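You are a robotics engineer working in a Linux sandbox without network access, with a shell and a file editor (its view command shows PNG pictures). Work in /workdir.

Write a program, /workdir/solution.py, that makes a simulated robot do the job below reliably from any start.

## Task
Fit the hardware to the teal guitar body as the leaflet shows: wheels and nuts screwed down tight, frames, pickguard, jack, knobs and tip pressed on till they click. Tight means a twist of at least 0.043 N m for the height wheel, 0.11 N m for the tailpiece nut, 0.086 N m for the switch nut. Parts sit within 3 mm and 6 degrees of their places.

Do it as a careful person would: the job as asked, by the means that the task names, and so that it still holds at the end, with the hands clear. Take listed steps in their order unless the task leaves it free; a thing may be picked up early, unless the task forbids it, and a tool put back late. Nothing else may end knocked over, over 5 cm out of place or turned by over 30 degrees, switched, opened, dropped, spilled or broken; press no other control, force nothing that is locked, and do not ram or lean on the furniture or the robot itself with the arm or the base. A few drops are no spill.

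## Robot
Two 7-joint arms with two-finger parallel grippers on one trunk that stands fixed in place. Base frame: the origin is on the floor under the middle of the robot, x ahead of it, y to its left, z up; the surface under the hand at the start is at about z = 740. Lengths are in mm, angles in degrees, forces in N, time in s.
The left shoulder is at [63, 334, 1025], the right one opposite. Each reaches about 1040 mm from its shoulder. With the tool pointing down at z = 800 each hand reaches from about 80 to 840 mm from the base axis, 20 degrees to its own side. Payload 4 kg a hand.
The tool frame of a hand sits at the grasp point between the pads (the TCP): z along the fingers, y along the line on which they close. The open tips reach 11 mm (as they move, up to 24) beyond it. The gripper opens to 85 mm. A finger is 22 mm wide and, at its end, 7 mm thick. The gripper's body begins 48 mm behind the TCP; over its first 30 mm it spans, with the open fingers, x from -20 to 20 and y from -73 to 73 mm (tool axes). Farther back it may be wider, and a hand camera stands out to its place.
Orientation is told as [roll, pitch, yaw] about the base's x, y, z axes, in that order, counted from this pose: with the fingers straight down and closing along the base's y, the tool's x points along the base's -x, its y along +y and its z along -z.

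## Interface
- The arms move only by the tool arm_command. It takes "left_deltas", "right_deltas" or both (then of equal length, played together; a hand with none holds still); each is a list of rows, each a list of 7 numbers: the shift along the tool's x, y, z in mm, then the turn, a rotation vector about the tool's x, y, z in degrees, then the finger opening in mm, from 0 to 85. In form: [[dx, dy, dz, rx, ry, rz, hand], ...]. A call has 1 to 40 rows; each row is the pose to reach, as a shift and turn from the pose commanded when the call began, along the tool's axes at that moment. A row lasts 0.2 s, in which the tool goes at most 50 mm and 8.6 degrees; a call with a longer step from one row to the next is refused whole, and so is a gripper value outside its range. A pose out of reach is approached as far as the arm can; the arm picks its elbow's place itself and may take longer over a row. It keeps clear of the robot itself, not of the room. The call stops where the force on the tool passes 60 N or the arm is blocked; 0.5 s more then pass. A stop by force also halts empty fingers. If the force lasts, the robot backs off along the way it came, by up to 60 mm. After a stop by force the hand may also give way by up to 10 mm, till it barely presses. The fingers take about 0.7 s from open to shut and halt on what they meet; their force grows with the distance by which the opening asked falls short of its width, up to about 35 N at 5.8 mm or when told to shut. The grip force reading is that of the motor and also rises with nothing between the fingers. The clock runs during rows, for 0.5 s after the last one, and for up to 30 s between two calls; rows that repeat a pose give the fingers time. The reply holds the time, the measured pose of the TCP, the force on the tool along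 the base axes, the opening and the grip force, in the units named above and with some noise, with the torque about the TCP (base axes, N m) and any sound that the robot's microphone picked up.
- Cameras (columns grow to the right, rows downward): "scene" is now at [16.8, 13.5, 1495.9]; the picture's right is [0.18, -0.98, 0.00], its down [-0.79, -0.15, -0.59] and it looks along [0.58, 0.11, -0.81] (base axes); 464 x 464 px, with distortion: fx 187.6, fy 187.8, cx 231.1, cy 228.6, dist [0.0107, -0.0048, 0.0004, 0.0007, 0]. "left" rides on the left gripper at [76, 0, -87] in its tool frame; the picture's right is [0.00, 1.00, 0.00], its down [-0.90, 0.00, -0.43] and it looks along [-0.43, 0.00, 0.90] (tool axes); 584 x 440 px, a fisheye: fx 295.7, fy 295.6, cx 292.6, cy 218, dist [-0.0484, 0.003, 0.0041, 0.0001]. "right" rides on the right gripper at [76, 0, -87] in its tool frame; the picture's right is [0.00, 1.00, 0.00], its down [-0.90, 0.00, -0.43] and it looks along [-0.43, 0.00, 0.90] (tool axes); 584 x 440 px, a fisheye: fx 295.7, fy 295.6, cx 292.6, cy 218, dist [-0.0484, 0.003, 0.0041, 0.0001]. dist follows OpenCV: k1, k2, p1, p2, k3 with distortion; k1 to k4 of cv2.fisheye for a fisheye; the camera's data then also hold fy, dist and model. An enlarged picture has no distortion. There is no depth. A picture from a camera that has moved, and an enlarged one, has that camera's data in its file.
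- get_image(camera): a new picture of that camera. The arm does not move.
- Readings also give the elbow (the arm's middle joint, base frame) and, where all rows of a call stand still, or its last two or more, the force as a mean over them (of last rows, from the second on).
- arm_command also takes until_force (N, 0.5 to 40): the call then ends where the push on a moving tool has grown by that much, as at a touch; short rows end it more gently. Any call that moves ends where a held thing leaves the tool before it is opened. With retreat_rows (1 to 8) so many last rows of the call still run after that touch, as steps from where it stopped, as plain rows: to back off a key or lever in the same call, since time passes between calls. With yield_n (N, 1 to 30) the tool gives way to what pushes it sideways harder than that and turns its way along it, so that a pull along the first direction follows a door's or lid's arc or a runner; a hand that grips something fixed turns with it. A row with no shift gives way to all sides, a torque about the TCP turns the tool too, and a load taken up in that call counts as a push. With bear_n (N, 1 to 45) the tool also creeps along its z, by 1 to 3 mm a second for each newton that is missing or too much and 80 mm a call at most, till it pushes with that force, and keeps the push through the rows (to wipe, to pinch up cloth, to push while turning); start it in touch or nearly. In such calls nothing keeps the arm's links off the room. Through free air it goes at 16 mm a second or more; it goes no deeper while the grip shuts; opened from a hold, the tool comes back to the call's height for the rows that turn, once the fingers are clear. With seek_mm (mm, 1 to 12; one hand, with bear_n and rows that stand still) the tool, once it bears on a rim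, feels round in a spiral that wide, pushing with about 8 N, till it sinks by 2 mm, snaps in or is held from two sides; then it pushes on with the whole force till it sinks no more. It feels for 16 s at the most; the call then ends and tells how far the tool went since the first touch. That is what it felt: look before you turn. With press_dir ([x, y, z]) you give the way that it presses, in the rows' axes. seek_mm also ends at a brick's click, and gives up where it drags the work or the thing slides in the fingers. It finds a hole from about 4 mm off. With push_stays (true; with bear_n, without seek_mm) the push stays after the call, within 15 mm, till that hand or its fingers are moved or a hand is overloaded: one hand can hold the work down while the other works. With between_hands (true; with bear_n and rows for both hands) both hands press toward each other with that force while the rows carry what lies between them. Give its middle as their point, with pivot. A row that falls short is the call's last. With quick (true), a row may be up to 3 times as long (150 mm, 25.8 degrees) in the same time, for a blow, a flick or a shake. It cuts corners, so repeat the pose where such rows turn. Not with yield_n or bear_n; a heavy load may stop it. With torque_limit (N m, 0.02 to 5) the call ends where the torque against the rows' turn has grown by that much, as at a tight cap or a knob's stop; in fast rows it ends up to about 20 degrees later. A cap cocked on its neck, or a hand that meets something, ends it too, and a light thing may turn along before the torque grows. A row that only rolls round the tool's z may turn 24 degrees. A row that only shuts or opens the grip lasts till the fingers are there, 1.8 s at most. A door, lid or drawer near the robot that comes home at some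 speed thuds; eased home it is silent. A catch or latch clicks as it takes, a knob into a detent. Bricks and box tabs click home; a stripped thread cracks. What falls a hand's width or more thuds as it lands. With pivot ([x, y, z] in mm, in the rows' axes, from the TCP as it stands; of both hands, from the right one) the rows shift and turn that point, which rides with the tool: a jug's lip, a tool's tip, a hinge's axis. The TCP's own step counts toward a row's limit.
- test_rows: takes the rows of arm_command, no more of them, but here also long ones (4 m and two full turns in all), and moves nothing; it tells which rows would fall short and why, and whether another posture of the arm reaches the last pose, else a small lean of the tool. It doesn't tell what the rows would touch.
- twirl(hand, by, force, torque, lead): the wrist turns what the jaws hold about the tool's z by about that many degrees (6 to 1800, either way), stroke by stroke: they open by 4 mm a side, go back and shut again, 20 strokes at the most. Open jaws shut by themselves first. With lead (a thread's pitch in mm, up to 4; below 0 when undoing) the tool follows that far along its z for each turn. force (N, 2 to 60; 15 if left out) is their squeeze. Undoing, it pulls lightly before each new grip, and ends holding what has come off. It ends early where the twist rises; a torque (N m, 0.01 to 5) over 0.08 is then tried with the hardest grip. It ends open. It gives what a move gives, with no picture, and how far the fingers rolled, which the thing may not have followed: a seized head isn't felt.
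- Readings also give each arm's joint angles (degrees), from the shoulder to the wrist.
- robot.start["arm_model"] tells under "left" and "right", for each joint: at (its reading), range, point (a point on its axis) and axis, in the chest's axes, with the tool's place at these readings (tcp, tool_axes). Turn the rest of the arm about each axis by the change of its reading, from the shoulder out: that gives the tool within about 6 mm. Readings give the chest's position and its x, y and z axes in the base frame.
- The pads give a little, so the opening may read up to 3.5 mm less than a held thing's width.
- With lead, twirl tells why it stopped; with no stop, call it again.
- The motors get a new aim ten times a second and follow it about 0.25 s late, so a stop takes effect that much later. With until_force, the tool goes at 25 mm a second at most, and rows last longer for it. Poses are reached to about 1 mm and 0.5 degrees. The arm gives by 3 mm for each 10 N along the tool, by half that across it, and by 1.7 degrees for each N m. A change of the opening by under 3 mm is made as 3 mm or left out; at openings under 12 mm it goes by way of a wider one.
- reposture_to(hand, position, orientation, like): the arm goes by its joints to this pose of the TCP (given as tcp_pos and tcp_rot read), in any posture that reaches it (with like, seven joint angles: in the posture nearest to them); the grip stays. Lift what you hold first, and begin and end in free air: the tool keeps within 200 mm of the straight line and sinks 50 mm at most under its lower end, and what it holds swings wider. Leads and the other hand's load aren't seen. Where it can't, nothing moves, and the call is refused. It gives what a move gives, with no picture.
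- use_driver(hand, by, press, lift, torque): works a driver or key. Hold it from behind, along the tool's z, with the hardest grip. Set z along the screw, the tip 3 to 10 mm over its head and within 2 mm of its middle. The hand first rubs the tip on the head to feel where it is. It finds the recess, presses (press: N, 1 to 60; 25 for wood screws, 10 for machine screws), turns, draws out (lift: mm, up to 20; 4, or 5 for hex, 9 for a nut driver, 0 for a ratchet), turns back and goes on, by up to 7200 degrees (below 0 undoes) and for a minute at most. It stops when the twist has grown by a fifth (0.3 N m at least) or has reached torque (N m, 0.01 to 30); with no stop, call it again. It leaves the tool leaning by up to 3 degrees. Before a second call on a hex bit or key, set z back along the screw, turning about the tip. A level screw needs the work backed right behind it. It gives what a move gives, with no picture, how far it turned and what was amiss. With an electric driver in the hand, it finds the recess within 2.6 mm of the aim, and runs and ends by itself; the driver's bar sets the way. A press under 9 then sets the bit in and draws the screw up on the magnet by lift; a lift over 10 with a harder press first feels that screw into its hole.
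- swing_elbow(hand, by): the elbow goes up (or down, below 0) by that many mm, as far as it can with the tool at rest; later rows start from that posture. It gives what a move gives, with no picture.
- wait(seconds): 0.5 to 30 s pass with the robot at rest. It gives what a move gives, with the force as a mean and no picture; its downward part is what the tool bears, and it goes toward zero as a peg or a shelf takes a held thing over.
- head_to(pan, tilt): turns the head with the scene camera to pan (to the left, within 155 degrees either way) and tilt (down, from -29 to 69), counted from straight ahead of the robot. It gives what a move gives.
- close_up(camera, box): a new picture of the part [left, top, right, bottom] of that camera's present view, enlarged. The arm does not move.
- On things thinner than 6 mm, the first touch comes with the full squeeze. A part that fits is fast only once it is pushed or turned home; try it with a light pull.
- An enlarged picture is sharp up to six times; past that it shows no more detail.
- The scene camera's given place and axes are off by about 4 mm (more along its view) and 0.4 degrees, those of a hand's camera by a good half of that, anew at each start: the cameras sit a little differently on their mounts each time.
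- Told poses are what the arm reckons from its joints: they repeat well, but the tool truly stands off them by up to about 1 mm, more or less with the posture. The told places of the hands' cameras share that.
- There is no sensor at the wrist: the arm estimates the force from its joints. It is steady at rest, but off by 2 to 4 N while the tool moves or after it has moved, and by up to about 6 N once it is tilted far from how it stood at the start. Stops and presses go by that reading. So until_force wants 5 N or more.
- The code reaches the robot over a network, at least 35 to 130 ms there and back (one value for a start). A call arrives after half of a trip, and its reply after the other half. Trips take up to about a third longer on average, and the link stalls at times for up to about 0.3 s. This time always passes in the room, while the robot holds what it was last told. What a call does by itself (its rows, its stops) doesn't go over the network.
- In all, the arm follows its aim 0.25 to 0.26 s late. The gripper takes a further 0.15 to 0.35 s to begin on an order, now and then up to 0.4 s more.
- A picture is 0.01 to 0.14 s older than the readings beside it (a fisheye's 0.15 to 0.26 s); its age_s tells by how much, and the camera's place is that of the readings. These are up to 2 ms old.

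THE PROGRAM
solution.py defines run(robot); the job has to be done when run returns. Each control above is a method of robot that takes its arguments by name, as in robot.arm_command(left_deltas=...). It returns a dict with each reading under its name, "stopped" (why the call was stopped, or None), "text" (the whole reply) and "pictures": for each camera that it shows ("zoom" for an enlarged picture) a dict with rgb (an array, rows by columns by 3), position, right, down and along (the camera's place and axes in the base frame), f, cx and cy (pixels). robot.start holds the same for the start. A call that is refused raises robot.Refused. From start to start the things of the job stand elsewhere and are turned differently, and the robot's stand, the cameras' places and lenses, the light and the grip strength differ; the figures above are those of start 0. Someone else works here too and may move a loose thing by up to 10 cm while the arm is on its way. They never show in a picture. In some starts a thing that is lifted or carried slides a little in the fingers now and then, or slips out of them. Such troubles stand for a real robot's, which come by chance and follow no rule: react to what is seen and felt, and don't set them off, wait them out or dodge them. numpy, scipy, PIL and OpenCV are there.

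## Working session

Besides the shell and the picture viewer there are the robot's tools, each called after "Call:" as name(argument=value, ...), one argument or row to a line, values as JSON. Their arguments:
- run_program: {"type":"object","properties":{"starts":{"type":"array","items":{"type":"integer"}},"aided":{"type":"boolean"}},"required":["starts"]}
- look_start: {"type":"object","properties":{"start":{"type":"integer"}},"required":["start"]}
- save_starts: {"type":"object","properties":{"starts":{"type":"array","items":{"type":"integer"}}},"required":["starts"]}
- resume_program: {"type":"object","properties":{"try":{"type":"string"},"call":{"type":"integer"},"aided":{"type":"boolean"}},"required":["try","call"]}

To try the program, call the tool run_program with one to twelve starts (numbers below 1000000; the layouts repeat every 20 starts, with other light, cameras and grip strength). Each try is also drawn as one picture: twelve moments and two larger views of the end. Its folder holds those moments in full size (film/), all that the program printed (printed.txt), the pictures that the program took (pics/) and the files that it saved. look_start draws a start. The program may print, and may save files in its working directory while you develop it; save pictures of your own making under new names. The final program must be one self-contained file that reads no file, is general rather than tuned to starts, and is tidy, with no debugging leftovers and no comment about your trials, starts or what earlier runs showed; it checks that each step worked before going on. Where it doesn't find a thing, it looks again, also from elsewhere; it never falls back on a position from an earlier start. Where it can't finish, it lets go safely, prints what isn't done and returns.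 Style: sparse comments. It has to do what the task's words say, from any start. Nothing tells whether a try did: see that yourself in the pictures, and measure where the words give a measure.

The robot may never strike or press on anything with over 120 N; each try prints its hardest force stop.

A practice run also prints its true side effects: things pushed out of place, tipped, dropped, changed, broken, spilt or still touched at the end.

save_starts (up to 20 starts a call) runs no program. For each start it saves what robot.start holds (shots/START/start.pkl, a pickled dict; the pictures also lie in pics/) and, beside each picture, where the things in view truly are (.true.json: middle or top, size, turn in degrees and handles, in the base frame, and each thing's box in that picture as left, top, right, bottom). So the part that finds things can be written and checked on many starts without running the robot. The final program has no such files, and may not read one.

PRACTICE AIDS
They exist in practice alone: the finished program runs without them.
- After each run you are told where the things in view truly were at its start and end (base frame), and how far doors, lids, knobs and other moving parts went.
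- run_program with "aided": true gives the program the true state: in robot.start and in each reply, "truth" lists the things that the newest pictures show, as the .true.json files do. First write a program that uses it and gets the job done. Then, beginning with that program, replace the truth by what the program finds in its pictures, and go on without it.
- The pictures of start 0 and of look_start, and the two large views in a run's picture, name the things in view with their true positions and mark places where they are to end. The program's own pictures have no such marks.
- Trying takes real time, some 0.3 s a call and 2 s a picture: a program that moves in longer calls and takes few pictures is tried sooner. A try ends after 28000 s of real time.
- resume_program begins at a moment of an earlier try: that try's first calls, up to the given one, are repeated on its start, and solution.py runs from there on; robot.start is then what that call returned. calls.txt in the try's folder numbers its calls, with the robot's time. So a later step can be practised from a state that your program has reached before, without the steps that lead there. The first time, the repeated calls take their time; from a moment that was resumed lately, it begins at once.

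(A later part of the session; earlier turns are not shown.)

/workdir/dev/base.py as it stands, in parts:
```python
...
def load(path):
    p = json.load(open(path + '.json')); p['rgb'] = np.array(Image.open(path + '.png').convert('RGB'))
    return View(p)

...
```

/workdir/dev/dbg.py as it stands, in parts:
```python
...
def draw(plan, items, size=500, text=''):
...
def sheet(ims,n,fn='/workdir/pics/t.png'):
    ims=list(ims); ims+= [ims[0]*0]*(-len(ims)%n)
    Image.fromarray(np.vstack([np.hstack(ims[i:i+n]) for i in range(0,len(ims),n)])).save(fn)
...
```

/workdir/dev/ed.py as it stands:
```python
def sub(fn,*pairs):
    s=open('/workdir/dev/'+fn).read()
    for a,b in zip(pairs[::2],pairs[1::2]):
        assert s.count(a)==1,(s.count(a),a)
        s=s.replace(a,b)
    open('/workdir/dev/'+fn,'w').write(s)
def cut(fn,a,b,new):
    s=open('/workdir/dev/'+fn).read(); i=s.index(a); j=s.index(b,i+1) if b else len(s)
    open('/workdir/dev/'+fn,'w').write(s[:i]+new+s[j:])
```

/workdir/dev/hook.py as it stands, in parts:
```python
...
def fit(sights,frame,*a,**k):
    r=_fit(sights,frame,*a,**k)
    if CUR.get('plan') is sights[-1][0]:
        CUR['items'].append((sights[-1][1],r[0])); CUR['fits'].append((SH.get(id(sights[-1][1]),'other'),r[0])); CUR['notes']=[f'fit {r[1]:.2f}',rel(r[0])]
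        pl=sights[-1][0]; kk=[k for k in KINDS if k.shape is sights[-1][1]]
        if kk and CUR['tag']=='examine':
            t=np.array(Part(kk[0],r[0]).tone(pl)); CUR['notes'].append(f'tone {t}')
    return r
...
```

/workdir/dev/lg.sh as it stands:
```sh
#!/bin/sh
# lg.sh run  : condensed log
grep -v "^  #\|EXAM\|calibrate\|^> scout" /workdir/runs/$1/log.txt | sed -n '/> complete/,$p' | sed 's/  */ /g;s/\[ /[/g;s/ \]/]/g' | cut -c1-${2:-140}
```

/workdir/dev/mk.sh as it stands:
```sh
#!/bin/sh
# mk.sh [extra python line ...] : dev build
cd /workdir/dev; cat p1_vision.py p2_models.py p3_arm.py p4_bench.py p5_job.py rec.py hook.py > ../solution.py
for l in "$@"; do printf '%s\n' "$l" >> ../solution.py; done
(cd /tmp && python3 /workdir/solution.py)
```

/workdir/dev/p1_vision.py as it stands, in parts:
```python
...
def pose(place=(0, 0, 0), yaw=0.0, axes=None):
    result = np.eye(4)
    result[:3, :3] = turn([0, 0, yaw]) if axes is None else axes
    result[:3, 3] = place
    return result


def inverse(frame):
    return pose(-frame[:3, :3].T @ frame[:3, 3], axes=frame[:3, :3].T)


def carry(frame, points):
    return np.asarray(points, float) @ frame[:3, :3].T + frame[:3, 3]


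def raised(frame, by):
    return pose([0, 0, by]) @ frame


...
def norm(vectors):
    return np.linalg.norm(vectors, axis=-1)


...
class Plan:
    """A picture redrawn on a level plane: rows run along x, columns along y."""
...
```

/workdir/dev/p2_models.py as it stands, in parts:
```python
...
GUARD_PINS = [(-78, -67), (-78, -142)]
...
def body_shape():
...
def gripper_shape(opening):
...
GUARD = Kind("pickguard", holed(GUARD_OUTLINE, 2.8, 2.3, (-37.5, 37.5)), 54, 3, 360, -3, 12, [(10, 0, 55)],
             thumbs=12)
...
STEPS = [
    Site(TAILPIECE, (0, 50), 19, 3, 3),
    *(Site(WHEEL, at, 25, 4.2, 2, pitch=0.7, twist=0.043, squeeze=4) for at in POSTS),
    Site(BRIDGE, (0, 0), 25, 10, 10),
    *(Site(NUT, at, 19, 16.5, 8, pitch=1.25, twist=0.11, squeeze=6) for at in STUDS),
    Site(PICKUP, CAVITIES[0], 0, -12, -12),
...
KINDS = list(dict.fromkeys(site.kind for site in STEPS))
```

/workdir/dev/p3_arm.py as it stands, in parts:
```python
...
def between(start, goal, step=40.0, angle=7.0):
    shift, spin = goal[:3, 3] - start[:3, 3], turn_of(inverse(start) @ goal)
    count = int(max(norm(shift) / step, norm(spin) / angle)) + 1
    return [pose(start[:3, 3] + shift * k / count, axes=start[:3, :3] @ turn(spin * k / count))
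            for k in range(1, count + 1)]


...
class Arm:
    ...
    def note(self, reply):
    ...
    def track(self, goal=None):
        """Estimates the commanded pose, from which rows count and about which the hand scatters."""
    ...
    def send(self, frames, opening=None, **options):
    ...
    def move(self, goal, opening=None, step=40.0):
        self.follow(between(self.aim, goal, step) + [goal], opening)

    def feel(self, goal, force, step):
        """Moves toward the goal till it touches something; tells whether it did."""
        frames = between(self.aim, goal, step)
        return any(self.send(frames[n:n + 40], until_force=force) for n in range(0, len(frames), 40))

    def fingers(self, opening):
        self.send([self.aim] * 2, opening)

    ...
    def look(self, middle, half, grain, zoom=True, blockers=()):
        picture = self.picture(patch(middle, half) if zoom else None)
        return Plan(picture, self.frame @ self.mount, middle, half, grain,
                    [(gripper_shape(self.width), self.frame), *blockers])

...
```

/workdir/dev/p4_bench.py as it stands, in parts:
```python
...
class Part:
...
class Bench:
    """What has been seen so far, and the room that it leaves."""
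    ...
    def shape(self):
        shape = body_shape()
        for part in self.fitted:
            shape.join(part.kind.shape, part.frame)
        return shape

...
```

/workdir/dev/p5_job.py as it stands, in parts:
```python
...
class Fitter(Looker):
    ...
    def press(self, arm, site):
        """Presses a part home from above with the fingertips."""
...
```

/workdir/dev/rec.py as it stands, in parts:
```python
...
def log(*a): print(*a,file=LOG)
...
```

View /workdir/runs/016_start9/sheet2.jpg

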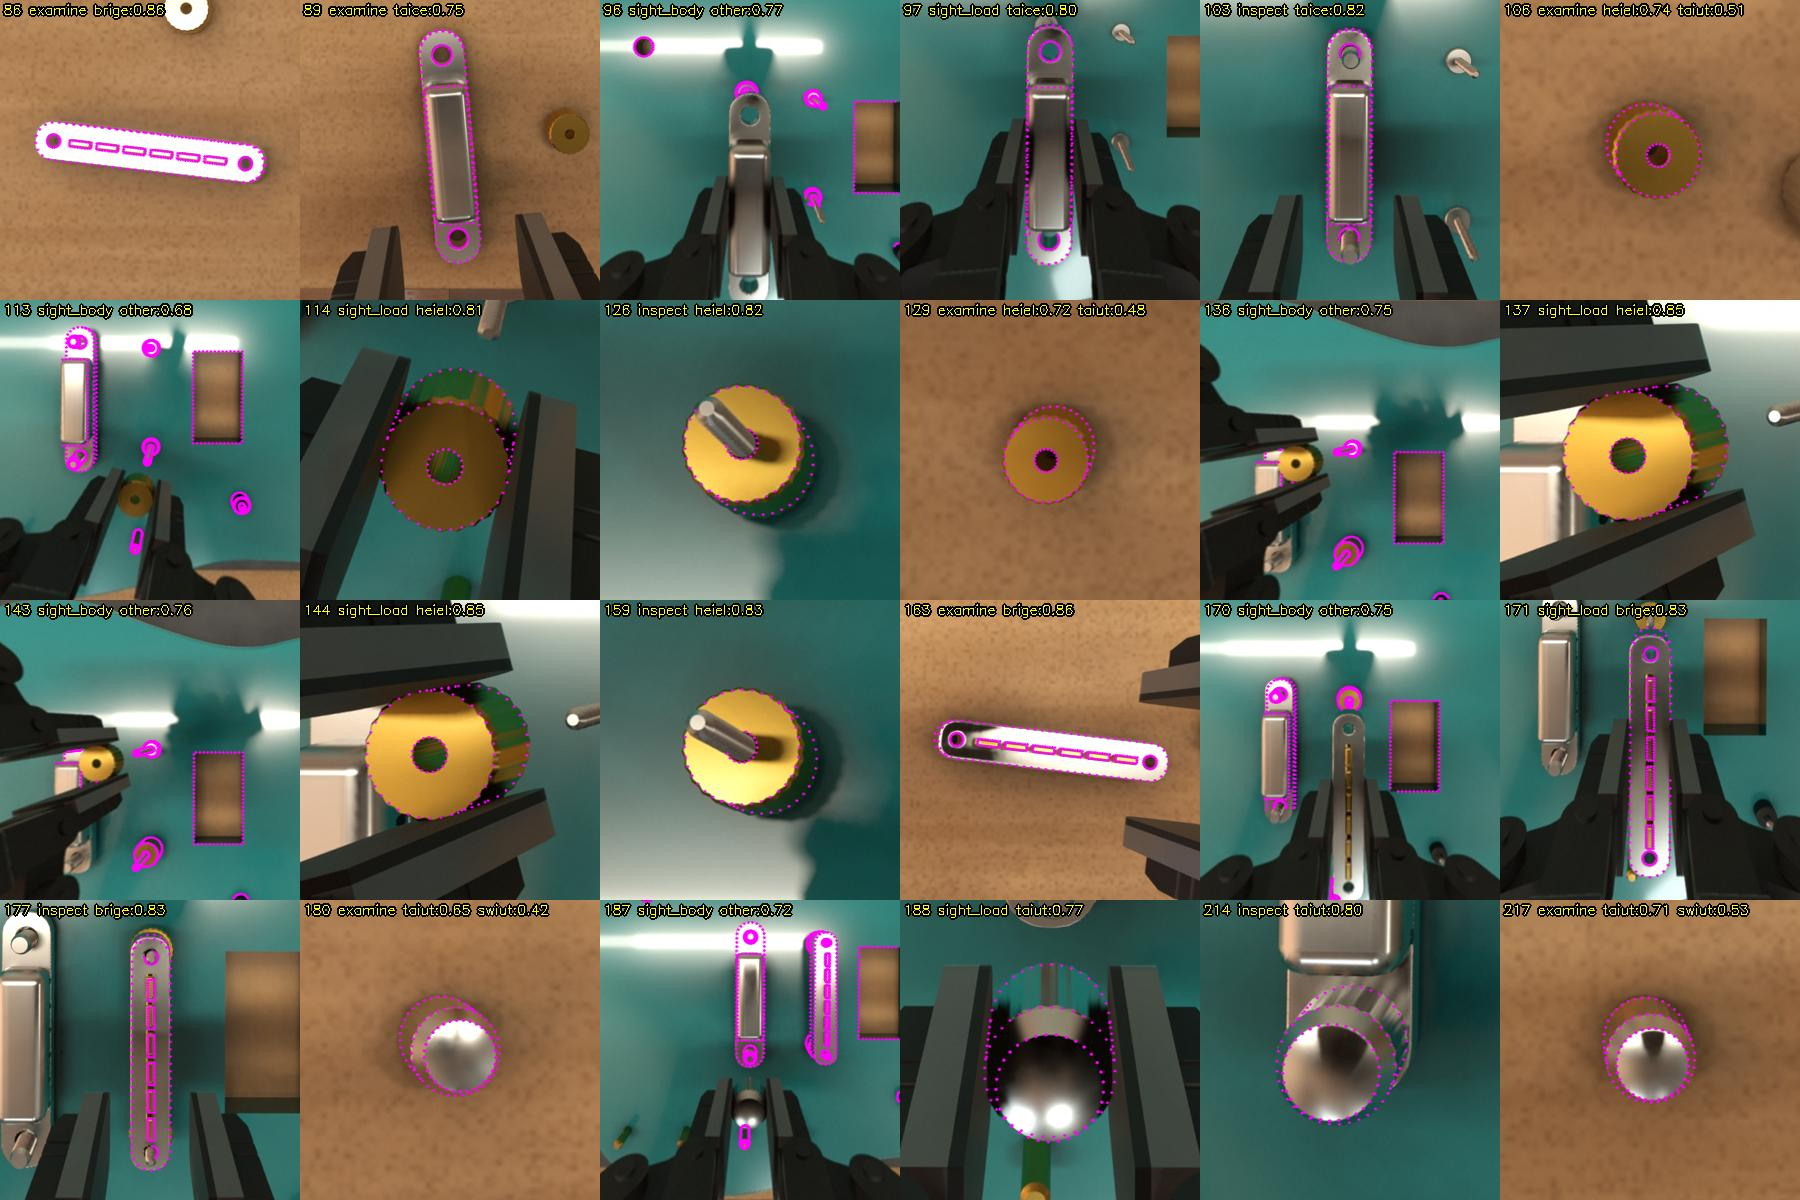

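```bash
cd /workdir/runs; cat > ../dev/cl.sh <<'E'
#!/bin/sh
# cl.sh run from to : raw calls
awk -v a=$2 -v b=$3 '/^  #/{n=substr($1,2)+0; if(n>=a&&n<=b)print}' /workdir/runs/$1/log.txt | sed 's/  */ /g;s/stopped in row/row/;s/(left hand): //;s/(right hand): //;s/until_force/uf/;s/quick=True/Q/' | cut -c1-${4:-150}
E
chmod +x ../dev/cl.sh; ../dev/cl.sh 016_start9 116 124;  ../dev/cl.sh 016_start9 139 139; ../dev/cl.sh 016_start9 150 157; ../dev/cl.sh 016_start9 190 212;  ../dev/cl.sh 016_start9 286 302 | grep "uf\|2r"; grep "find_body" 016_start0/log.txt; grep -c "EXAM" 016_start0/log.txt 016_start9/log.txt; grep sweep 016_start?/log.txt
```

```text
 #116 190.8 l 22r w0 uf=7 > 461.3 131.7 818.3 | -0.6 0.5 164.9 F 0.0 0.2 1.7 Mz 0.11 w 17.6 34.0 q7 7.5 ez 1361 row 19 TOUCH
 #117 192.1 l 2r w24 > 461.3 131.7 818.3 | -0.6 0.5 164.9 F -0.1 0.7 1.7 Mz 0.14 w 23.5 0.0 q7 7.5 ez 1361
 #118 195.7 l 15r w24 > 462.0 132.4 839.1 | 0.1 0.7 -105.2 F 0.3 0.6 1.1 Mz -0.01 w 23.5 0.1 q7 -66.9 ez 1341
 #119 197.4 l 6r w24 uf=9 > 461.3 132.5 814.9 | 0.0 0.7 -105.3 F 1.0 -0.2 1.8 Mz 0.11 w 23.5 0.1 q7 -65.1 ez 1330
 #120 207.2 l 30r w13 Q > 461.0 131.8 815.5 | -0.1 -0.4 44.5 F -3.2 -1.4 0.0 Mz 0.17 w 17.6 22.9 q7 60.9 ez 1279
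 #121 209.0 l 2r w24 > 461.1 131.8 815.6 | -0.1 -0.4 44.4 F 0.2 0.2 0.2 Mz 0.2 w 23.5 0.0 q7 61.2 ez 1279
 #122 221.7 l 39r w13 Q > 461.1 132.1 815.0 | 0.0 -0.4 44.5 F -3.6 -2.2 -0.1 Mz 0.15 w 17.2 19.9 q7 61.8 ez 1283
 #123 223.9 l 2r w24 > 461.1 132.2 815.0 | -0.1 -0.3 43.9 F 0.6 0.9 0.2 Mz 0.06 w 23.5 0.1 q7 62.5 ez 1283
 #124 225.3 l 4r w24 > 462.3 131.8 873.4 | -0.2 -0.3 44.9 F 0.1 0.2 -0.9 Mz -0.07 w 24.0 0.0 q7 66.4 ez 1312
 #139 247.4 l 22r w0 uf=7 > 535.9 131.7 835.6 | -0.1 0.0 104.8 F 0.6 0.4 2.3 Mz 0.15 w 17.6 33.6 q7 20.5 ez 1296 row 8 TOUCH
 #150 266.9 l 6r w24 uf=9 > 535.6 132.0 814.9 | -0.1 0.3 -90.2 F 1.3 0.1 1.5 Mz 0.17 w 23.5 0.0 q7 -116.2 ez 1335
 #151 277.4 l 30r w13 Q > 535.7 132.3 814.6 | 0.1 0.3 59.7 F -3.3 0.4 1.4 Mz 0.0 w 18.0 21.2 q7 61.5 ez 1272
 #152 279.1 l 2r w24 > 535.7 132.4 814.6 | 0.1 0.3 59.9 F 1.2 -0.8 1.2 Mz -0.01 w 24.0 0.1 q7 61.4 ez 1273
 #153 292.3 l 39r w13 Q > 535.5 132.1 815.0 | 0.1 0.0 59.8 F -3.9 -0.6 0.3 Mz 0.01 w 17.6 19.7 q7 58.3 ez 1258
 #154 294.7 l 2r w24 > 535.7 132.2 815.2 | 0.1 0.1 59.5 F 0.7 -0.4 0.0 Mz 0.18 w 24.0 0.0 q7 58.9 ez 1258
 #155 308.0 l 39r w13 Q > 536.2 133.0 816.1 | 0.2 0.2 60.2 F -1.7 0.9 1.9 Mz 0.16 w 18.0 20.7 q7 58.3 ez 1258
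 #156 309.4 l 2r w24 > 536.4 131.9 815.7 | 0.2 0.1 60.1 F 1.3 0.3 1.0 Mz -0.02 w 24.0 0.1 q7 58.3 ez 1258
 #157 310.7 l 4r w24 > 536.5 132.3 872.5 | 0.1 0.1 60.1 F 0.9 -0.1 -0.8 Mz 0.0 w 24.0 0.0 q7 61.6 ez 1285
 #190 362.1 l 8r w0 uf=7 > 459.2 182.3 830.3 | -0.1 0.0 179.8 F 0.9 0.6 2.5 Mz 0.05 w 17.6 33.9 q7 -45.2 ez 1364 row 8 TOUCH
 #191 363.4 l 2r w25 > 459.2 182.3 830.3 | -0.1 0.0 179.8 F 1.0 0.5 2.2 Mz 0.04 w 24.4 0.1 q7 -45.2 ez 1364
 #192 365.6 l 8r w25 > 452.0 178.6 846.5 | 0.1 -0.1 -147.3 F 0.9 0.9 0.4 Mz 0.14 w 24.4 0.0 q7 -70.3 ez 1382
 #193 367.5 l 7r w25 uf=9 > 452.5 179.1 822.0 | 0.0 -0.1 -147.4 F -0.3 0.4 1.8 Mz 0.23 w 24.9 0.0 q7 -71.3 ez 1371
 #194 380.0 l 36r w12 Q > 452.4 185.9 822.1 | -0.3 0.1 146.6 F -0.2 -3.2 0.2 Mz 0.11 w 17.6 23.1 q7 -40.1 ez 1276
 #195 381.4 l 2r w25 > 452.5 186.8 822.2 | 0.0 -0.3 146.6 F 0.5 -0.9 0.0 Mz 0.13 w 24.9 0.0 q7 -39.5 ez 1275
 #196 394.9 l 39r w12 Q > 452.5 186.1 821.9 | -0.1 0.1 146.7 F -0.4 -3.5 0.3 Mz 0.21 w 18.0 29.0 q7 -39.6 ez 1277
 #197 396.3 l 2r w25 > 452.3 187.0 822.2 | -0.1 0.2 146.6 F 0.6 -1.2 0.7 Mz 0.17 w 24.9 0.0 q7 -39.5 ez 1278
 #198 409.7 l 39r w12 Q > 452.1 186.3 822.1 | -0.2 0.1 146.6 F 0.5 -4.1 0.8 Mz 0.06 w 18.0 28.7 q7 -39.5 ez 1280
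 #199 411.0 l 2r w25 > 452.2 187.4 822.2 | 0.1 -0.3 146.6 F 0.9 -1.3 1.1 Mz 0.05 w 24.9 0.2 q7 -38.8 ez 1278
 #200 424.4 l 39r w12 Q > 451.9 186.6 822.1 | 0.1 0.2 146.5 F -1.4 -5.0 0.3 Mz -0.02 w 18.0 27.9 q7 -39.0 ez 1280
 #201 425.7 l 2r w25 > 452.1 187.4 822.7 | 0.2 -0.1 146.8 F 0.9 -0.6 0.2 Mz 0.18 w 24.9 0.0 q7 -38.6 ez 1281
 #202 439.5 l 39r w12 Q > 452.2 186.4 822.5 | 0.0 -0.1 146.9 F -0.5 -3.4 -0.1 Mz 0.25 w 18.0 29.0 q7 -38.9 ez 1282
 #203 440.8 l 2r w25 > 452.4 187.4 822.6 | 0.0 0.0 146.9 F -0.2 -1.3 -0.7 Mz 0.17 w 24.9 0.0 q7 -38.8 ez 1283
 #204 454.5 l 39r w12 Q > 451.9 186.8 822.3 | 0.1 -0.2 146.4 F -1.5 -4.2 1.6 Mz 0.16 w 18.0 28.7 q7 -38.2 ez 1282
 #205 455.9 l 2r w25 > 452.4 187.7 822.3 | 0.1 -0.2 146.9 F 0.0 -0.9 1.2 Mz 0.04 w 24.9 0.1 q7 -38.3 ez 1283
 #206 470.3 l 39r w12 Q > 451.6 187.3 823.3 | 0.0 -0.2 146.9 F -2.8 -0.7 2.2 Mz 0.16 w 18.0 34.0 q7 -38.1 ez 1285
 #207 471.6 l 2r w25 > 451.5 187.2 822.5 | 0.0 -0.2 146.9 F -0.4 -0.3 0.4 Mz 0.19 w 24.9 0.1 q7 -38.2 ez 1286
 #208 485.5 l 39r w12 Q > 451.8 186.9 823.2 | -0.1 0.0 146.9 F -0.9 -2.3 3.0 Mz 0.24 w 18.0 29.7 q7 -38.3 ez 1287
 #209 486.6 l 2r w25 > 452.3 187.8 822.2 | -0.1 0.0 146.9 F -0.2 0.2 1.7 Mz 0.13 w 25.3 0.4 q7 -38.2 ez 1287
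 #210 500.7 l 39r w12 Q > 452.0 186.9 823.1 | -0.1 0.2 146.8 F -3.3 -2.1 0.8 Mz 0.32 w 18.0 28.4 q7 -38.1 ez 1288
 #211 502.1 l 2r w25 > 452.2 188.0 822.3 | -0.1 0.1 146.8 F -0.8 -1.0 1.0 Mz 0.13 w 24.9 0.1 q7 -37.9 ez 1288
 #212 503.4 l 4r w25 > 452.1 187.1 871.5 | 0.2 0.0 146.8 F -0.2 0.1 -0.2 Mz 0.05 w 24.9 0.0 q7 -33.1 ez 1312
 #287 708.0 r 7r w67 uf=9 > 623.7 -199.5 768.8 | 0.1 0.0 89.8 F -0.9 -0.6 1.9 Mz -0.05 w 67.1 0.0 q7 -67.6 ez 1205
 #288 709.9 r 2r w0 > 623.7 -199.5 769.1 | 0.1 0.0 89.8 F -1.0 -0.6 1.7 Mz -0.05 w 56.1 33.3 q7 -67.6 ez 1205
 #295 720.1 r 9r w0 uf=7 > 420.3 41.7 815.0 | 0.1 0.0 89.8 F -0.2 -1.2 2.2 Mz 0.07 w 56.1 33.6 q7 -95.2 ez 1257 row 7 TOUCH
 #302 728.0 r 9r w0 uf=7 > 420.1 41.7 815.0 | 0.0 -0.2 89.8 F -0.4 0.4 0.5 Mz 0.11 w 56.1 33.3 q7 -95.2 ez 1258 row 7 TOUCH
  LOOK 7 find_body other:0.76 fit 0.68 [608.02  78.73 787.  ] [-0.   -0.   -0.36]
016_start0/log.txt:32
016_start9/log.txt:41
016_start0/log.txt:> sweep 0 0 0.5 [26s]
016_start0/log.txt:> sweep 40 30 0.33 [108s]
016_start9/log.txt:> sweep 0 0 0.5 [26s]
016_start9/log.txt:> sweep 40 30 0.33 [115s]
```

```bash
cd /workdir/dev; cat > vw.py <<'E'
# vw.py size run:n[,n..] ... : redraw logged looks
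for f in ('p1_vision','p2_models','p3_arm','p4_bench','dbg'): exec(open('/workdir/dev/'+f+'.py').read())
K={k.name:k for k in KINDS}
def looks(r): return {c['n']:c for c in pickle.load(open(f'/workdir/runs/{r}/looks.pkl','rb'))}
def plan_of(c): return Plan(un(c['pic']),*c['args'],[(gripper_shape(c['width']),c['hand'])])
def shape_of(c):
    b=Bench(); b.fitted=[Part(K[n],f) for n,f in c['fitted']]; return b.shape()
if __name__=='__main__':
    ims=[]; size=int(sys.argv[1])
    for a in sys.argv[2:]:
        r,ns=a.split(':'); L=looks(r)
        for n in ns.split(','):
            c=L[abs(int(n))]; it=[(K[k].shape if k in K else shape_of(c),f) for k,f in c['fits'][-1:]]
            if not it and c['tag']=='sight_body': it=[(shape_of(c),c['body'])]
            ims.append(draw(plan_of(c),it if int(n)>0 else [],size,f"{r} {n} {c['tag']}"))
    sheet(ims,min(len(ims),1800//size))
E
python3 vw.py 500 016_start0:95 016_start9:292,293
```

```text
(no output)
```

View /workdir/pics/t.png

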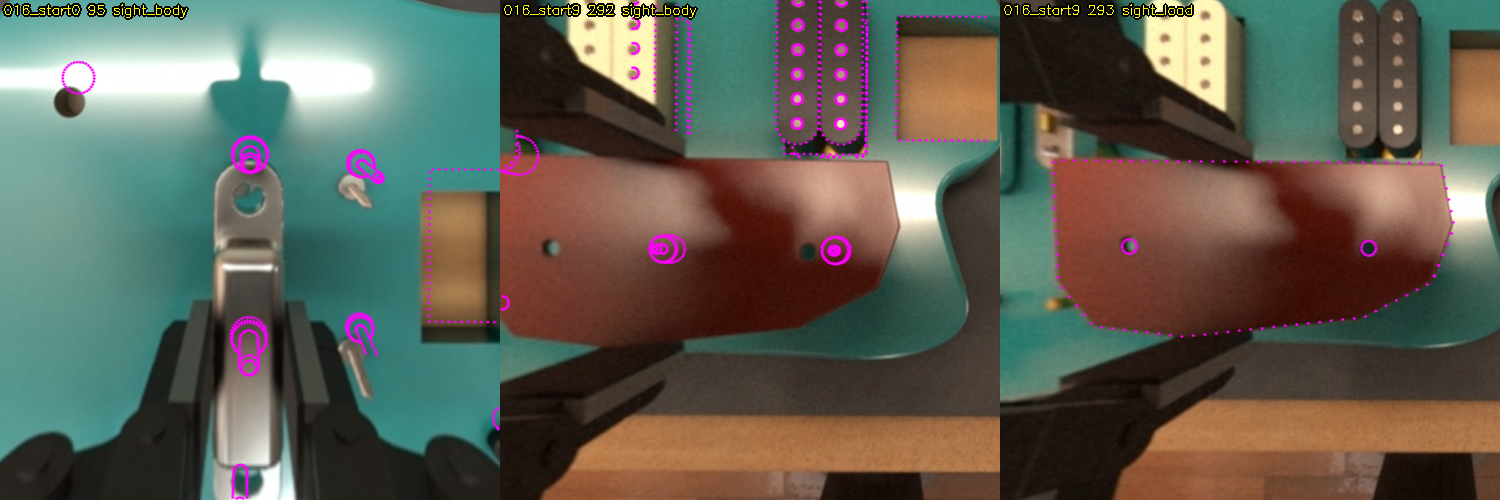

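```bash
cd /workdir/dev; cat > x1.py <<'E'
STATE='/workdir/runs/016_start9/state177.pkl'
def MAIN(job):
    a=job.arms[1]; a.note(job.robot.start); a.track(); a.opening=25
    axis=a.aim@pose([-7.5,0,0])
    if norm(axis[:2,3]-[458,182.6])>5: axis=a.aim@pose([7.5,0,0])
    end=pose([0,-1,0])@a.aim; axis=pose([0,-1,0])@axis
    at=lambda t: axis@pose(yaw=t)@inverse(axis)@end
    def truth():
        a.look(axis[:3,3]-[0,0,20],20,.2); log('TRUTH',[(t['foot_top_z'],t['yaw']) for t in NEW if t['name']=='tailpiece nut'])
    for k in range(4): job.robot.wait(seconds=2)
    for i in range(17):
        a.send([a.aim]+between(a.aim,at(66),40,22)+[at(66)],[25]*(len(between(a.aim,at(66),40,22))+1)+[0],quick=True); a.aim=at(66)
        a.send([at(t) for t in np.linspace(66,0,10)[1:]],torque_limit=[0.06,0.1,0.14][i%3]+0.02*(i>13))
        if i>7: truth()
E
./mk.sh "$(cat x1.py)"; ./cl.sh 016_start9 290 461 | grep uf | awk '{print $8,$9,$10,$NF}' | tr '\n' ';'
cat > t2.py <<'E'
from vw import *
L=looks('016_start9'); ims=[]
for n in (257,274):
    c=L[n]; B=c['fits'][-1][1]
    for at in GUARD_PINS:
        pl=Plan(un(c['pic']),c['args'][0],carry(B,[*at,6]),14,0.1); ims.append(draw(pl,[(body_shape(),B)],300))
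c=L[293]; f=c['fits'][-1][1]
for x in (-37.5,37.5):
    pl=Plan(un(c['pic']),c['args'][0],carry(f,[x,0,3]),8,0.1); ims.append(draw(pl,[(GUARD.shape,f)],300))
sheet(ims,6)
E
python3 t2.py
```

```text
420.3 41.7 815.0 TOUCH;420.1 41.7 815.0 TOUCH;421.3 41.3 815.1 TOUCH;419.0 41.3 814.4 TOUCH;419.7 42.6 814.9 TOUCH;420.1 41.3 814.9 TOUCH;420.3 41.6 814.9 TOUCH;420.1 41.3 814.9 TOUCH;420.7 41.8 815.0 TOUCH;419.0 41.5 814.1 TOUCH;420.4 42.5 815.0 TOUCH;419.8 41.2 814.8 TOUCH;420.0 41.5 814.9 TOUCH;420.1 41.4 814.9 TOUCH;420.8 41.4 815.0 TOUCH;420.1 41.7 815.0 TOUCH;419.4 42.3 815.0 TOUCH;419.8 41.5 814.7 TOUCH;420.3 41.6 814.8 TOUCH;420.0 41.8 814.8 TOUCH;421.2 42.5 815.0 TOUCH;419.2 41.5 814.3 TOUCH;420.6 42.5 814.9 TOUCH;419.4 41.0 814.6 TOUCH;
```

View /workdir/pics/t.png

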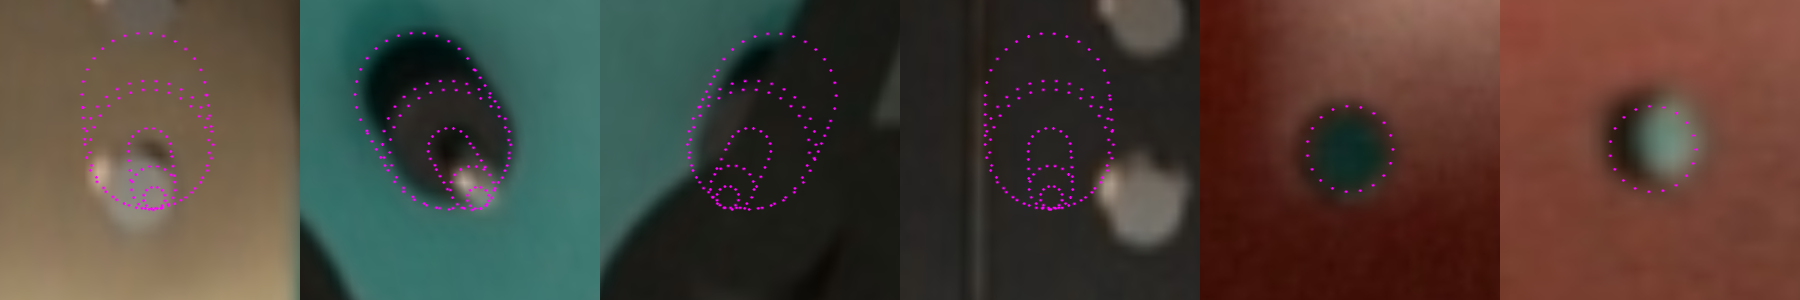

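Call:
resume_program(
  try="016_start9",
  call=203,
  aided=true,
)

```text
start 9: the program ran to its end; ended at 528 s after 56 calls; force stops 0; side effects: gb nut1 is still touched; gb tail is still touched; picture: runs/017_start9/film.png
truly, at the start (base frame, mm): cream pickup middle [415.0, -266.0, 753.0], turned -179.0 degrees; black pickup middle [344.0, -254.0, 753.0], turned -176.0 degrees; guitar bridge middle [480.0, 604.0, 747.0], turned -7.0 degrees; tailpiece middle [357.0, 528.0, 748.0], turned -85.0 degrees; control plate middle [621.0, 502.0, 753.0], turned -60.0 degrees; switch ring middle [712.0, -207.0, 753.0], turned -109.0 degrees; pickup frame middle [490.0, -162.0, 744.0], turned -87.0 degrees; pickup frame middle [521.0, -246.0, 744.0], turned -60.0 degrees; height wheel middle [535.0, 591.0, 744.0], turned 116.0 degrees; tailpiece nut middle [486.0, 531.0, 747.0], turned -169.0 degrees; height wheel middle [363.0, 476.0, 744.0], turned -100.0 degrees; tailpiece nut middle [354.0, 438.0, 747.0], turned 107.0 degrees; gold dome knob middle [710.0, 544.0, 749.0], turned -86.0 degrees; gold dome knob middle [528.0, 407.0, 749.0], turned 31.0 degrees; gold dome knob middle [445.0, 454.0, 749.0], turned -117.0 degrees; gold dome knob middle [401.0, 428.0, 749.0], turned -146.0 degrees
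truly, at the end (base frame, mm): cream pickup middle [415.0, -266.0, 753.0], turned -179.0 degrees; black pickup middle [344.0, -254.0, 753.0], turned -176.0 degrees; guitar bridge middle [498.0, 133.0, 804.0], turned -90.0 degrees; tailpiece middle [499.0, 183.0, 798.0], turned -90.0 degrees; control plate middle [621.0, 502.0, 753.0], turned -60.0 degrees; switch ring middle [712.0, -207.0, 753.0], turned -109.0 degrees; pickup frame middle [490.0, -162.0, 744.0], turned -87.0 degrees; pickup frame middle [521.0, -246.0, 744.0], turned -60.0 degrees; height wheel middle [535.0, 133.0, 793.0], turned 71.0 degrees; tailpiece nut middle [486.0, 531.0, 747.0], turned -169.0 degrees; height wheel middle [461.0, 133.0, 794.0], turned 74.0 degrees; tailpiece nut middle [457.0, 183.0, 803.0], turned 53.0 degrees; gold dome knob middle [710.0, 544.0, 749.0], turned -86.0 degrees; gold dome knob middle [528.0, 407.0, 749.0], turned 31.0 degrees; gold dome knob middle [445.0, 454.0, 749.0], turned -117.0 degrees; gold dome knob middle [401.0, 428.0, 749.0], turned -146.0 degrees
```

```bash
cd /workdir/runs; d=$(ls -d 017*); grep -v "LOOK\| quick" $d/log.txt | sed 's/  */ /g;s/>.*|//' | cut -c1-170
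```

```text
 #178 443.4 l wait seconds=2  0.0 0.0 146.9 F -0.2 -1.4 -0.7 Mz 0.17 w 24.9 0.1 q7 -38.8 ez 1283
 #179 445.9 l wait seconds=2  0.0 0.0 146.9 F -0.3 -1.4 -0.7 Mz 0.18 w 24.9 0.1 q7 -38.8 ez 1283
 #180 448.5 l wait seconds=2  0.0 0.0 146.9 F -0.3 -1.4 -0.6 Mz 0.18 w 24.9 0.0 q7 -38.8 ez 1283
 #181 451.0 l wait seconds=2  0.0 0.0 146.9 F -0.3 -1.4 -0.7 Mz 0.17 w 24.9 0.1 q7 -38.8 ez 1283
 #183 455.5 l 9r w0 torque_limit=0.06  -0.1 -0.4 146.8 F -2.1 0.6 0.6 Mz 0.01 w 18.0 34.1 q7 -15.5 ez 1359
 #185 461.0 l 9r w0 torque_limit=0.1  -0.1 -0.1 150.4 F -0.7 0.1 -0.1 Mz 0.07 w 17.6 34.1 q7 8.4 ez 1380 stopped in row 9 (left hand): the torque grew by the amount asked
 #187 466.3 l 9r w0 torque_limit=0.14  -0.3 0.0 146.6 F -2.3 -2.4 0.7 Mz 0.2 w 17.2 34.4 q7 35.6 ez 1372
 #189 471.3 l 9r w0 torque_limit=0.06  0.0 -0.2 146.9 F -2.7 -2.1 1.4 Mz 0.0 w 17.6 33.8 q7 43.9 ez 1360
 #191 476.5 l 9r w0 torque_limit=0.1  0.0 -0.1 146.7 F -2.2 -2.7 -0.2 Mz 0.22 w 18.0 34.1 q7 53.9 ez 1339
 #193 481.4 l 9r w0 torque_limit=0.14  -0.2 -0.2 146.9 F -1.8 -2.0 0.6 Mz 0.24 w 18.0 33.9 q7 61.9 ez 1306
 #195 485.4 l 9r w0 torque_limit=0.06  -0.1 -0.1 -158.0 F -0.3 -1.5 -0.1 Mz 0.1 w 17.6 33.8 q7 14.9 ez 1245 stopped in row 3 (left hand): the torque grew by the amount as
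 #197 488.5 l 9r w0 torque_limit=0.1  -0.1 0.0 -163.4 F 0.8 1.2 0.2 Mz 0.2 w 17.6 34.1 q7 20.1 ez 1248 stopped in row 3 (left hand): the torque grew by the amount asked
 #199 492.6 l 9r w0 torque_limit=0.14  -0.2 -0.2 146.7 F -2.6 -2.2 2.6 Mz 0.19 w 18.0 33.5 q7 71.0 ez 1245
 #200 493.7 l wait seconds=0.5  -0.1 -0.2 146.7 F -2.7 -2.6 3.1 Mz 0.18 w 18.0 34.1 q7 71.0 ez 1245
TRUTH [([740.0, 754.0], -169.0), ([796.0, 811.0], 104.0)]
 #203 497.9 l 9r w0 torque_limit=0.06  -0.2 -0.1 -152.5 F 0.4 -0.3 0.6 Mz 0.14 w 18.0 33.7 q7 13.6 ez 1193 stopped in row 3 (left hand): the torque grew by the amount ask
 #204 498.9 l wait seconds=0.5  -0.2 -0.1 -152.6 F 0.5 0.2 0.6 Mz 0.14 w 18.0 34.0 q7 13.7 ez 1193
TRUTH [([740.0, 754.0], -169.0), ([796.0, 811.0], 98.0)]
 #207 503.0 l 9r w0 torque_limit=0.1  0.0 -0.3 161.6 F -0.2 -1.7 -0.1 Mz -0.03 w 17.6 33.7 q7 57.6 ez 1227 stopped in row 8 (left hand): the torque grew by the amount ask
 #208 504.1 l wait seconds=0.5  0.0 -0.3 161.8 F 0.7 -1.8 -0.1 Mz 0.01 w 17.6 33.2 q7 57.5 ez 1227
TRUTH [([740.0, 754.0], -169.0), ([796.0, 810.0], 49.0)]
 #211 507.5 l 9r w0 torque_limit=0.14  -0.3 0.0 -150.4 F -0.5 -0.8 0.2 Mz 0.07 w 17.6 33.4 q7 12.0 ez 1185 stopped in row 2 (left hand): the torque grew by the amount ask
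 #212 508.6 l wait seconds=0.5  -0.3 0.0 -150.4 F -0.5 -1.3 0.2 Mz 0.16 w 17.6 33.4 q7 11.9 ez 1185
TRUTH [([740.0, 754.0], -169.0), ([796.0, 810.0], 52.0)]
 #215 511.2 l 9r w0 torque_limit=0.06  -0.4 -0.1 -147.7 F 0.7 0.6 1.2 Mz 0.03 w 17.6 33.4 q7 9.2 ez 1183 stopped in row 2 (left hand): the torque grew by the amount asked
 #216 512.2 l wait seconds=0.5  -0.4 -0.1 -147.7 F 1.0 0.6 1.2 Mz 0.1 w 17.6 33.6 q7 9.2 ez 1183
TRUTH [([740.0, 754.0], -169.0), ([796.0, 810.0], 55.0)]
 #219 515.1 l 9r w0 torque_limit=0.1  -0.2 -0.1 -153.9 F 0.5 1.2 -0.3 Mz -0.09 w 17.2 34.2 q7 15.3 ez 1190 stopped in row 3 (left hand): the torque grew by the amount ask
 #220 516.1 l wait seconds=0.5  -0.2 -0.1 -153.8 F 0.6 0.6 -0.3 Mz -0.04 w 17.2 33.5 q7 15.2 ez 1190
TRUTH [([740.0, 754.0], -169.0), ([796.0, 810.0], 56.0)]
 #223 519.3 l 9r w0 torque_limit=0.16  0.1 0.0 -163.7 F -0.4 1.2 0.2 Mz 0.01 w 17.2 33.7 q7 24.9 ez 1201 stopped in row 4 (left hand): the torque grew by the amount asked
 #224 520.4 l wait seconds=0.5  0.1 0.0 -163.5 F 0.0 0.6 0.2 Mz 0.07 w 17.2 33.4 q7 24.7 ez 1201
TRUTH [([740.0, 754.0], -169.0), ([796.0, 810.0], 47.0)]
 #227 523.0 l 9r w0 torque_limit=0.08  -0.1 0.2 -148.1 F 1.2 0.9 -0.2 Mz 0.05 w 18.0 33.6 q7 10.2 ez 1180 stopped in row 2 (left hand): the torque grew by the amount aske
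 #228 524.0 l wait seconds=0.5  -0.1 0.2 -148.1 F 1.4 0.5 -0.3 Mz 0.12 w 18.0 33.6 q7 10.1 ez 1180
TRUTH [([740.0, 754.0], -169.0), ([796.0, 810.0], 47.0)]
 #231 526.7 l 9r w0 torque_limit=0.12000000000000001  -0.1 -0.1 -148.9 F 1.0 -0.5 0.0 Mz 0.1 w 18.0 33.2 q7 11.0 ez 1180 stopped in row 2 (left hand): the torque grew by 
 #232 527.8 l wait seconds=0.5  -0.2 -0.2 -148.8 F 1.6 -1.6 0.0 Mz 0.15 w 18.0 34.0 q7 10.9 ez 1180
TRUTH [([740.0, 754.0], -169.0), ([796.0, 810.0], 53.0)]
END OK
real 127.06098079681396 fitted 4 missing []
```

```bash
cd /workdir/dev
cat > x1.py <<'E'
STATE='/workdir/runs/016_start9/state281.pkl'
def MAIN(job):
    a=job.arms[0]; a.note(job.robot.start); a.track(); a.opening=0
    B=pose([499.55,134.42,787.15],-0.42); job.bench.body=B
    def pins():
        for at in GUARD_PINS:
            pl=a.look(carry(B,[*at,10]),12,.08); fit([(pl,body_shape())],B,[0]*6)
        log('TRUTH',[t for t in NEW if t['name']=='pickguard'])
    pins()
    a.feel(raised(a.aim,-10),14,1); pins()
    a.fingers(62); pins(); a.span=55
    try: job.press(a,STEPS[8])
    except Setback: pass
    a.move(raised(a.aim,50),60); pins()
E
./mk.sh "$(cat x1.py)"
```

```text
(no output)
```

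Call:
resume_program(
  try="016_start9",
  call=302,
  aided=true,
)

```text
start 9: the program ran to its end; ended at 741 s after 19 calls; force stops 0; side effects: none; picture: runs/018_start9/film.png
truly, at the start (base frame, mm): cream pickup middle [415.0, -266.0, 753.0], turned -179.0 degrees; black pickup middle [344.0, -254.0, 753.0], turned -176.0 degrees; guitar bridge middle [480.0, 604.0, 747.0], turned -7.0 degrees; tailpiece middle [357.0, 528.0, 748.0], turned -85.0 degrees; control plate middle [621.0, 502.0, 753.0], turned -60.0 degrees; switch ring middle [712.0, -207.0, 753.0], turned -109.0 degrees; pickup frame middle [490.0, -162.0, 744.0], turned -87.0 degrees; pickup frame middle [521.0, -246.0, 744.0], turned -60.0 degrees; height wheel middle [535.0, 591.0, 744.0], turned 116.0 degrees; tailpiece nut middle [486.0, 531.0, 747.0], turned -169.0 degrees; height wheel middle [363.0, 476.0, 744.0], turned -100.0 degrees; tailpiece nut middle [354.0, 438.0, 747.0], turned 107.0 degrees; gold dome knob middle [710.0, 544.0, 749.0], turned -86.0 degrees; gold dome knob middle [528.0, 407.0, 749.0], turned 31.0 degrees; gold dome knob middle [445.0, 454.0, 749.0], turned -117.0 degrees; gold dome knob middle [401.0, 428.0, 749.0], turned -146.0 degrees
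truly, at the end (base frame, mm): cream pickup middle [418.0, -273.0, 753.0], turned -173.0 degrees; black pickup middle [344.0, -254.0, 753.0], turned -176.0 degrees; guitar bridge middle [498.0, 135.0, 804.0], turned -90.0 degrees; tailpiece middle [498.0, 185.0, 798.0], turned -90.0 degrees; control plate middle [621.0, 502.0, 753.0], turned -60.0 degrees; switch ring middle [712.0, -207.0, 753.0], turned -109.0 degrees; pickup frame middle [490.0, -162.0, 744.0], turned -87.0 degrees; pickup frame middle [521.0, -246.0, 744.0], turned -60.0 degrees; height wheel middle [534.0, 135.0, 793.0], turned 71.0 degrees; tailpiece nut middle [538.0, 185.0, 803.0], turned 130.0 degrees; height wheel middle [460.0, 135.0, 794.0], turned 74.0 degrees; tailpiece nut middle [456.0, 185.0, 803.0], turned 37.0 degrees; gold dome knob middle [710.0, 544.0, 749.0], turned -86.0 degrees; gold dome knob middle [528.0, 407.0, 749.0], turned 31.0 degrees; gold dome knob middle [445.0, 454.0, 749.0], turned -117.0 degrees; gold dome knob middle [401.0, 428.0, 749.0], turned -146.0 degrees
```

```bash
cd /workdir/runs; d=$(ls -d 018*); grep -v "LOOK\|wait" $d/log.txt | sed 's/  */ /g' | cut -c1-190
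```

```text
TRUTH []
 #285 724.4 r 11r w0 until_force=14 > 419.7 41.4 811.0 | -0.2 0.0 89.6 F -0.8 -0.3 1.5 Mz -0.01 w 0.0 27.4 q7 -124.4 ez 1330 stops so far: 1 stopped in row 9 (right hand): TOUCH
TRUTH []
 #289 727.6 r 2r w62 > 419.9 41.7 810.9 | -0.2 0.0 89.6 F 0.0 0.7 0.8 Mz 0.04 w 62.0 0.0 q7 -124.4 ez 1330 stops so far: 1
TRUTH []
> press right pickguard@(-78.0, -104.5) [14s]
 #293 730.0 r 3r w62 > 419.8 41.5 829.1 | -0.2 0.0 89.6 F -0.6 0.1 -1.8 Mz 0.0 w 62.0 0.1 q7 -124.8 ez 1338 stops so far: 1
 #294 731.5 r 2r w12 > 421.1 31.0 826.3 | -0.1 0.0 89.6 F -0.5 -0.2 -0.1 Mz -0.08 w 12.1 0.1 q7 -123.7 ez 1340 stops so far: 1
 #295 736.8 r 24r w12 until_force=30 > 421.6 31.0 811.3 | 0.0 -0.1 89.6 F -4.3 -5.5 23.1 Mz 0.03 w 12.3 0.8 q7 -123.0 ez 1333 stops so far: 1
 #296 738.0 r 3r w12 > 420.2 29.8 814.3 | -0.1 0.0 89.6 F 0.1 -0.3 0.1 Mz 0.02 w 12.1 0.0 q7 -123.2 ez 1336 stops so far: 1
!! press Setback('the right arm fell short: out of reach')
 #297 739.6 r 3r w60 > 420.9 30.1 864.6 | -0.1 0.0 89.6 F 1.1 0.8 -1.3 Mz -0.08 w 60.1 0.2 q7 -124.3 ez 1356 stops so far: 1
TRUTH []
END OK
real 23.844597101211548 fitted 8 missing []
```

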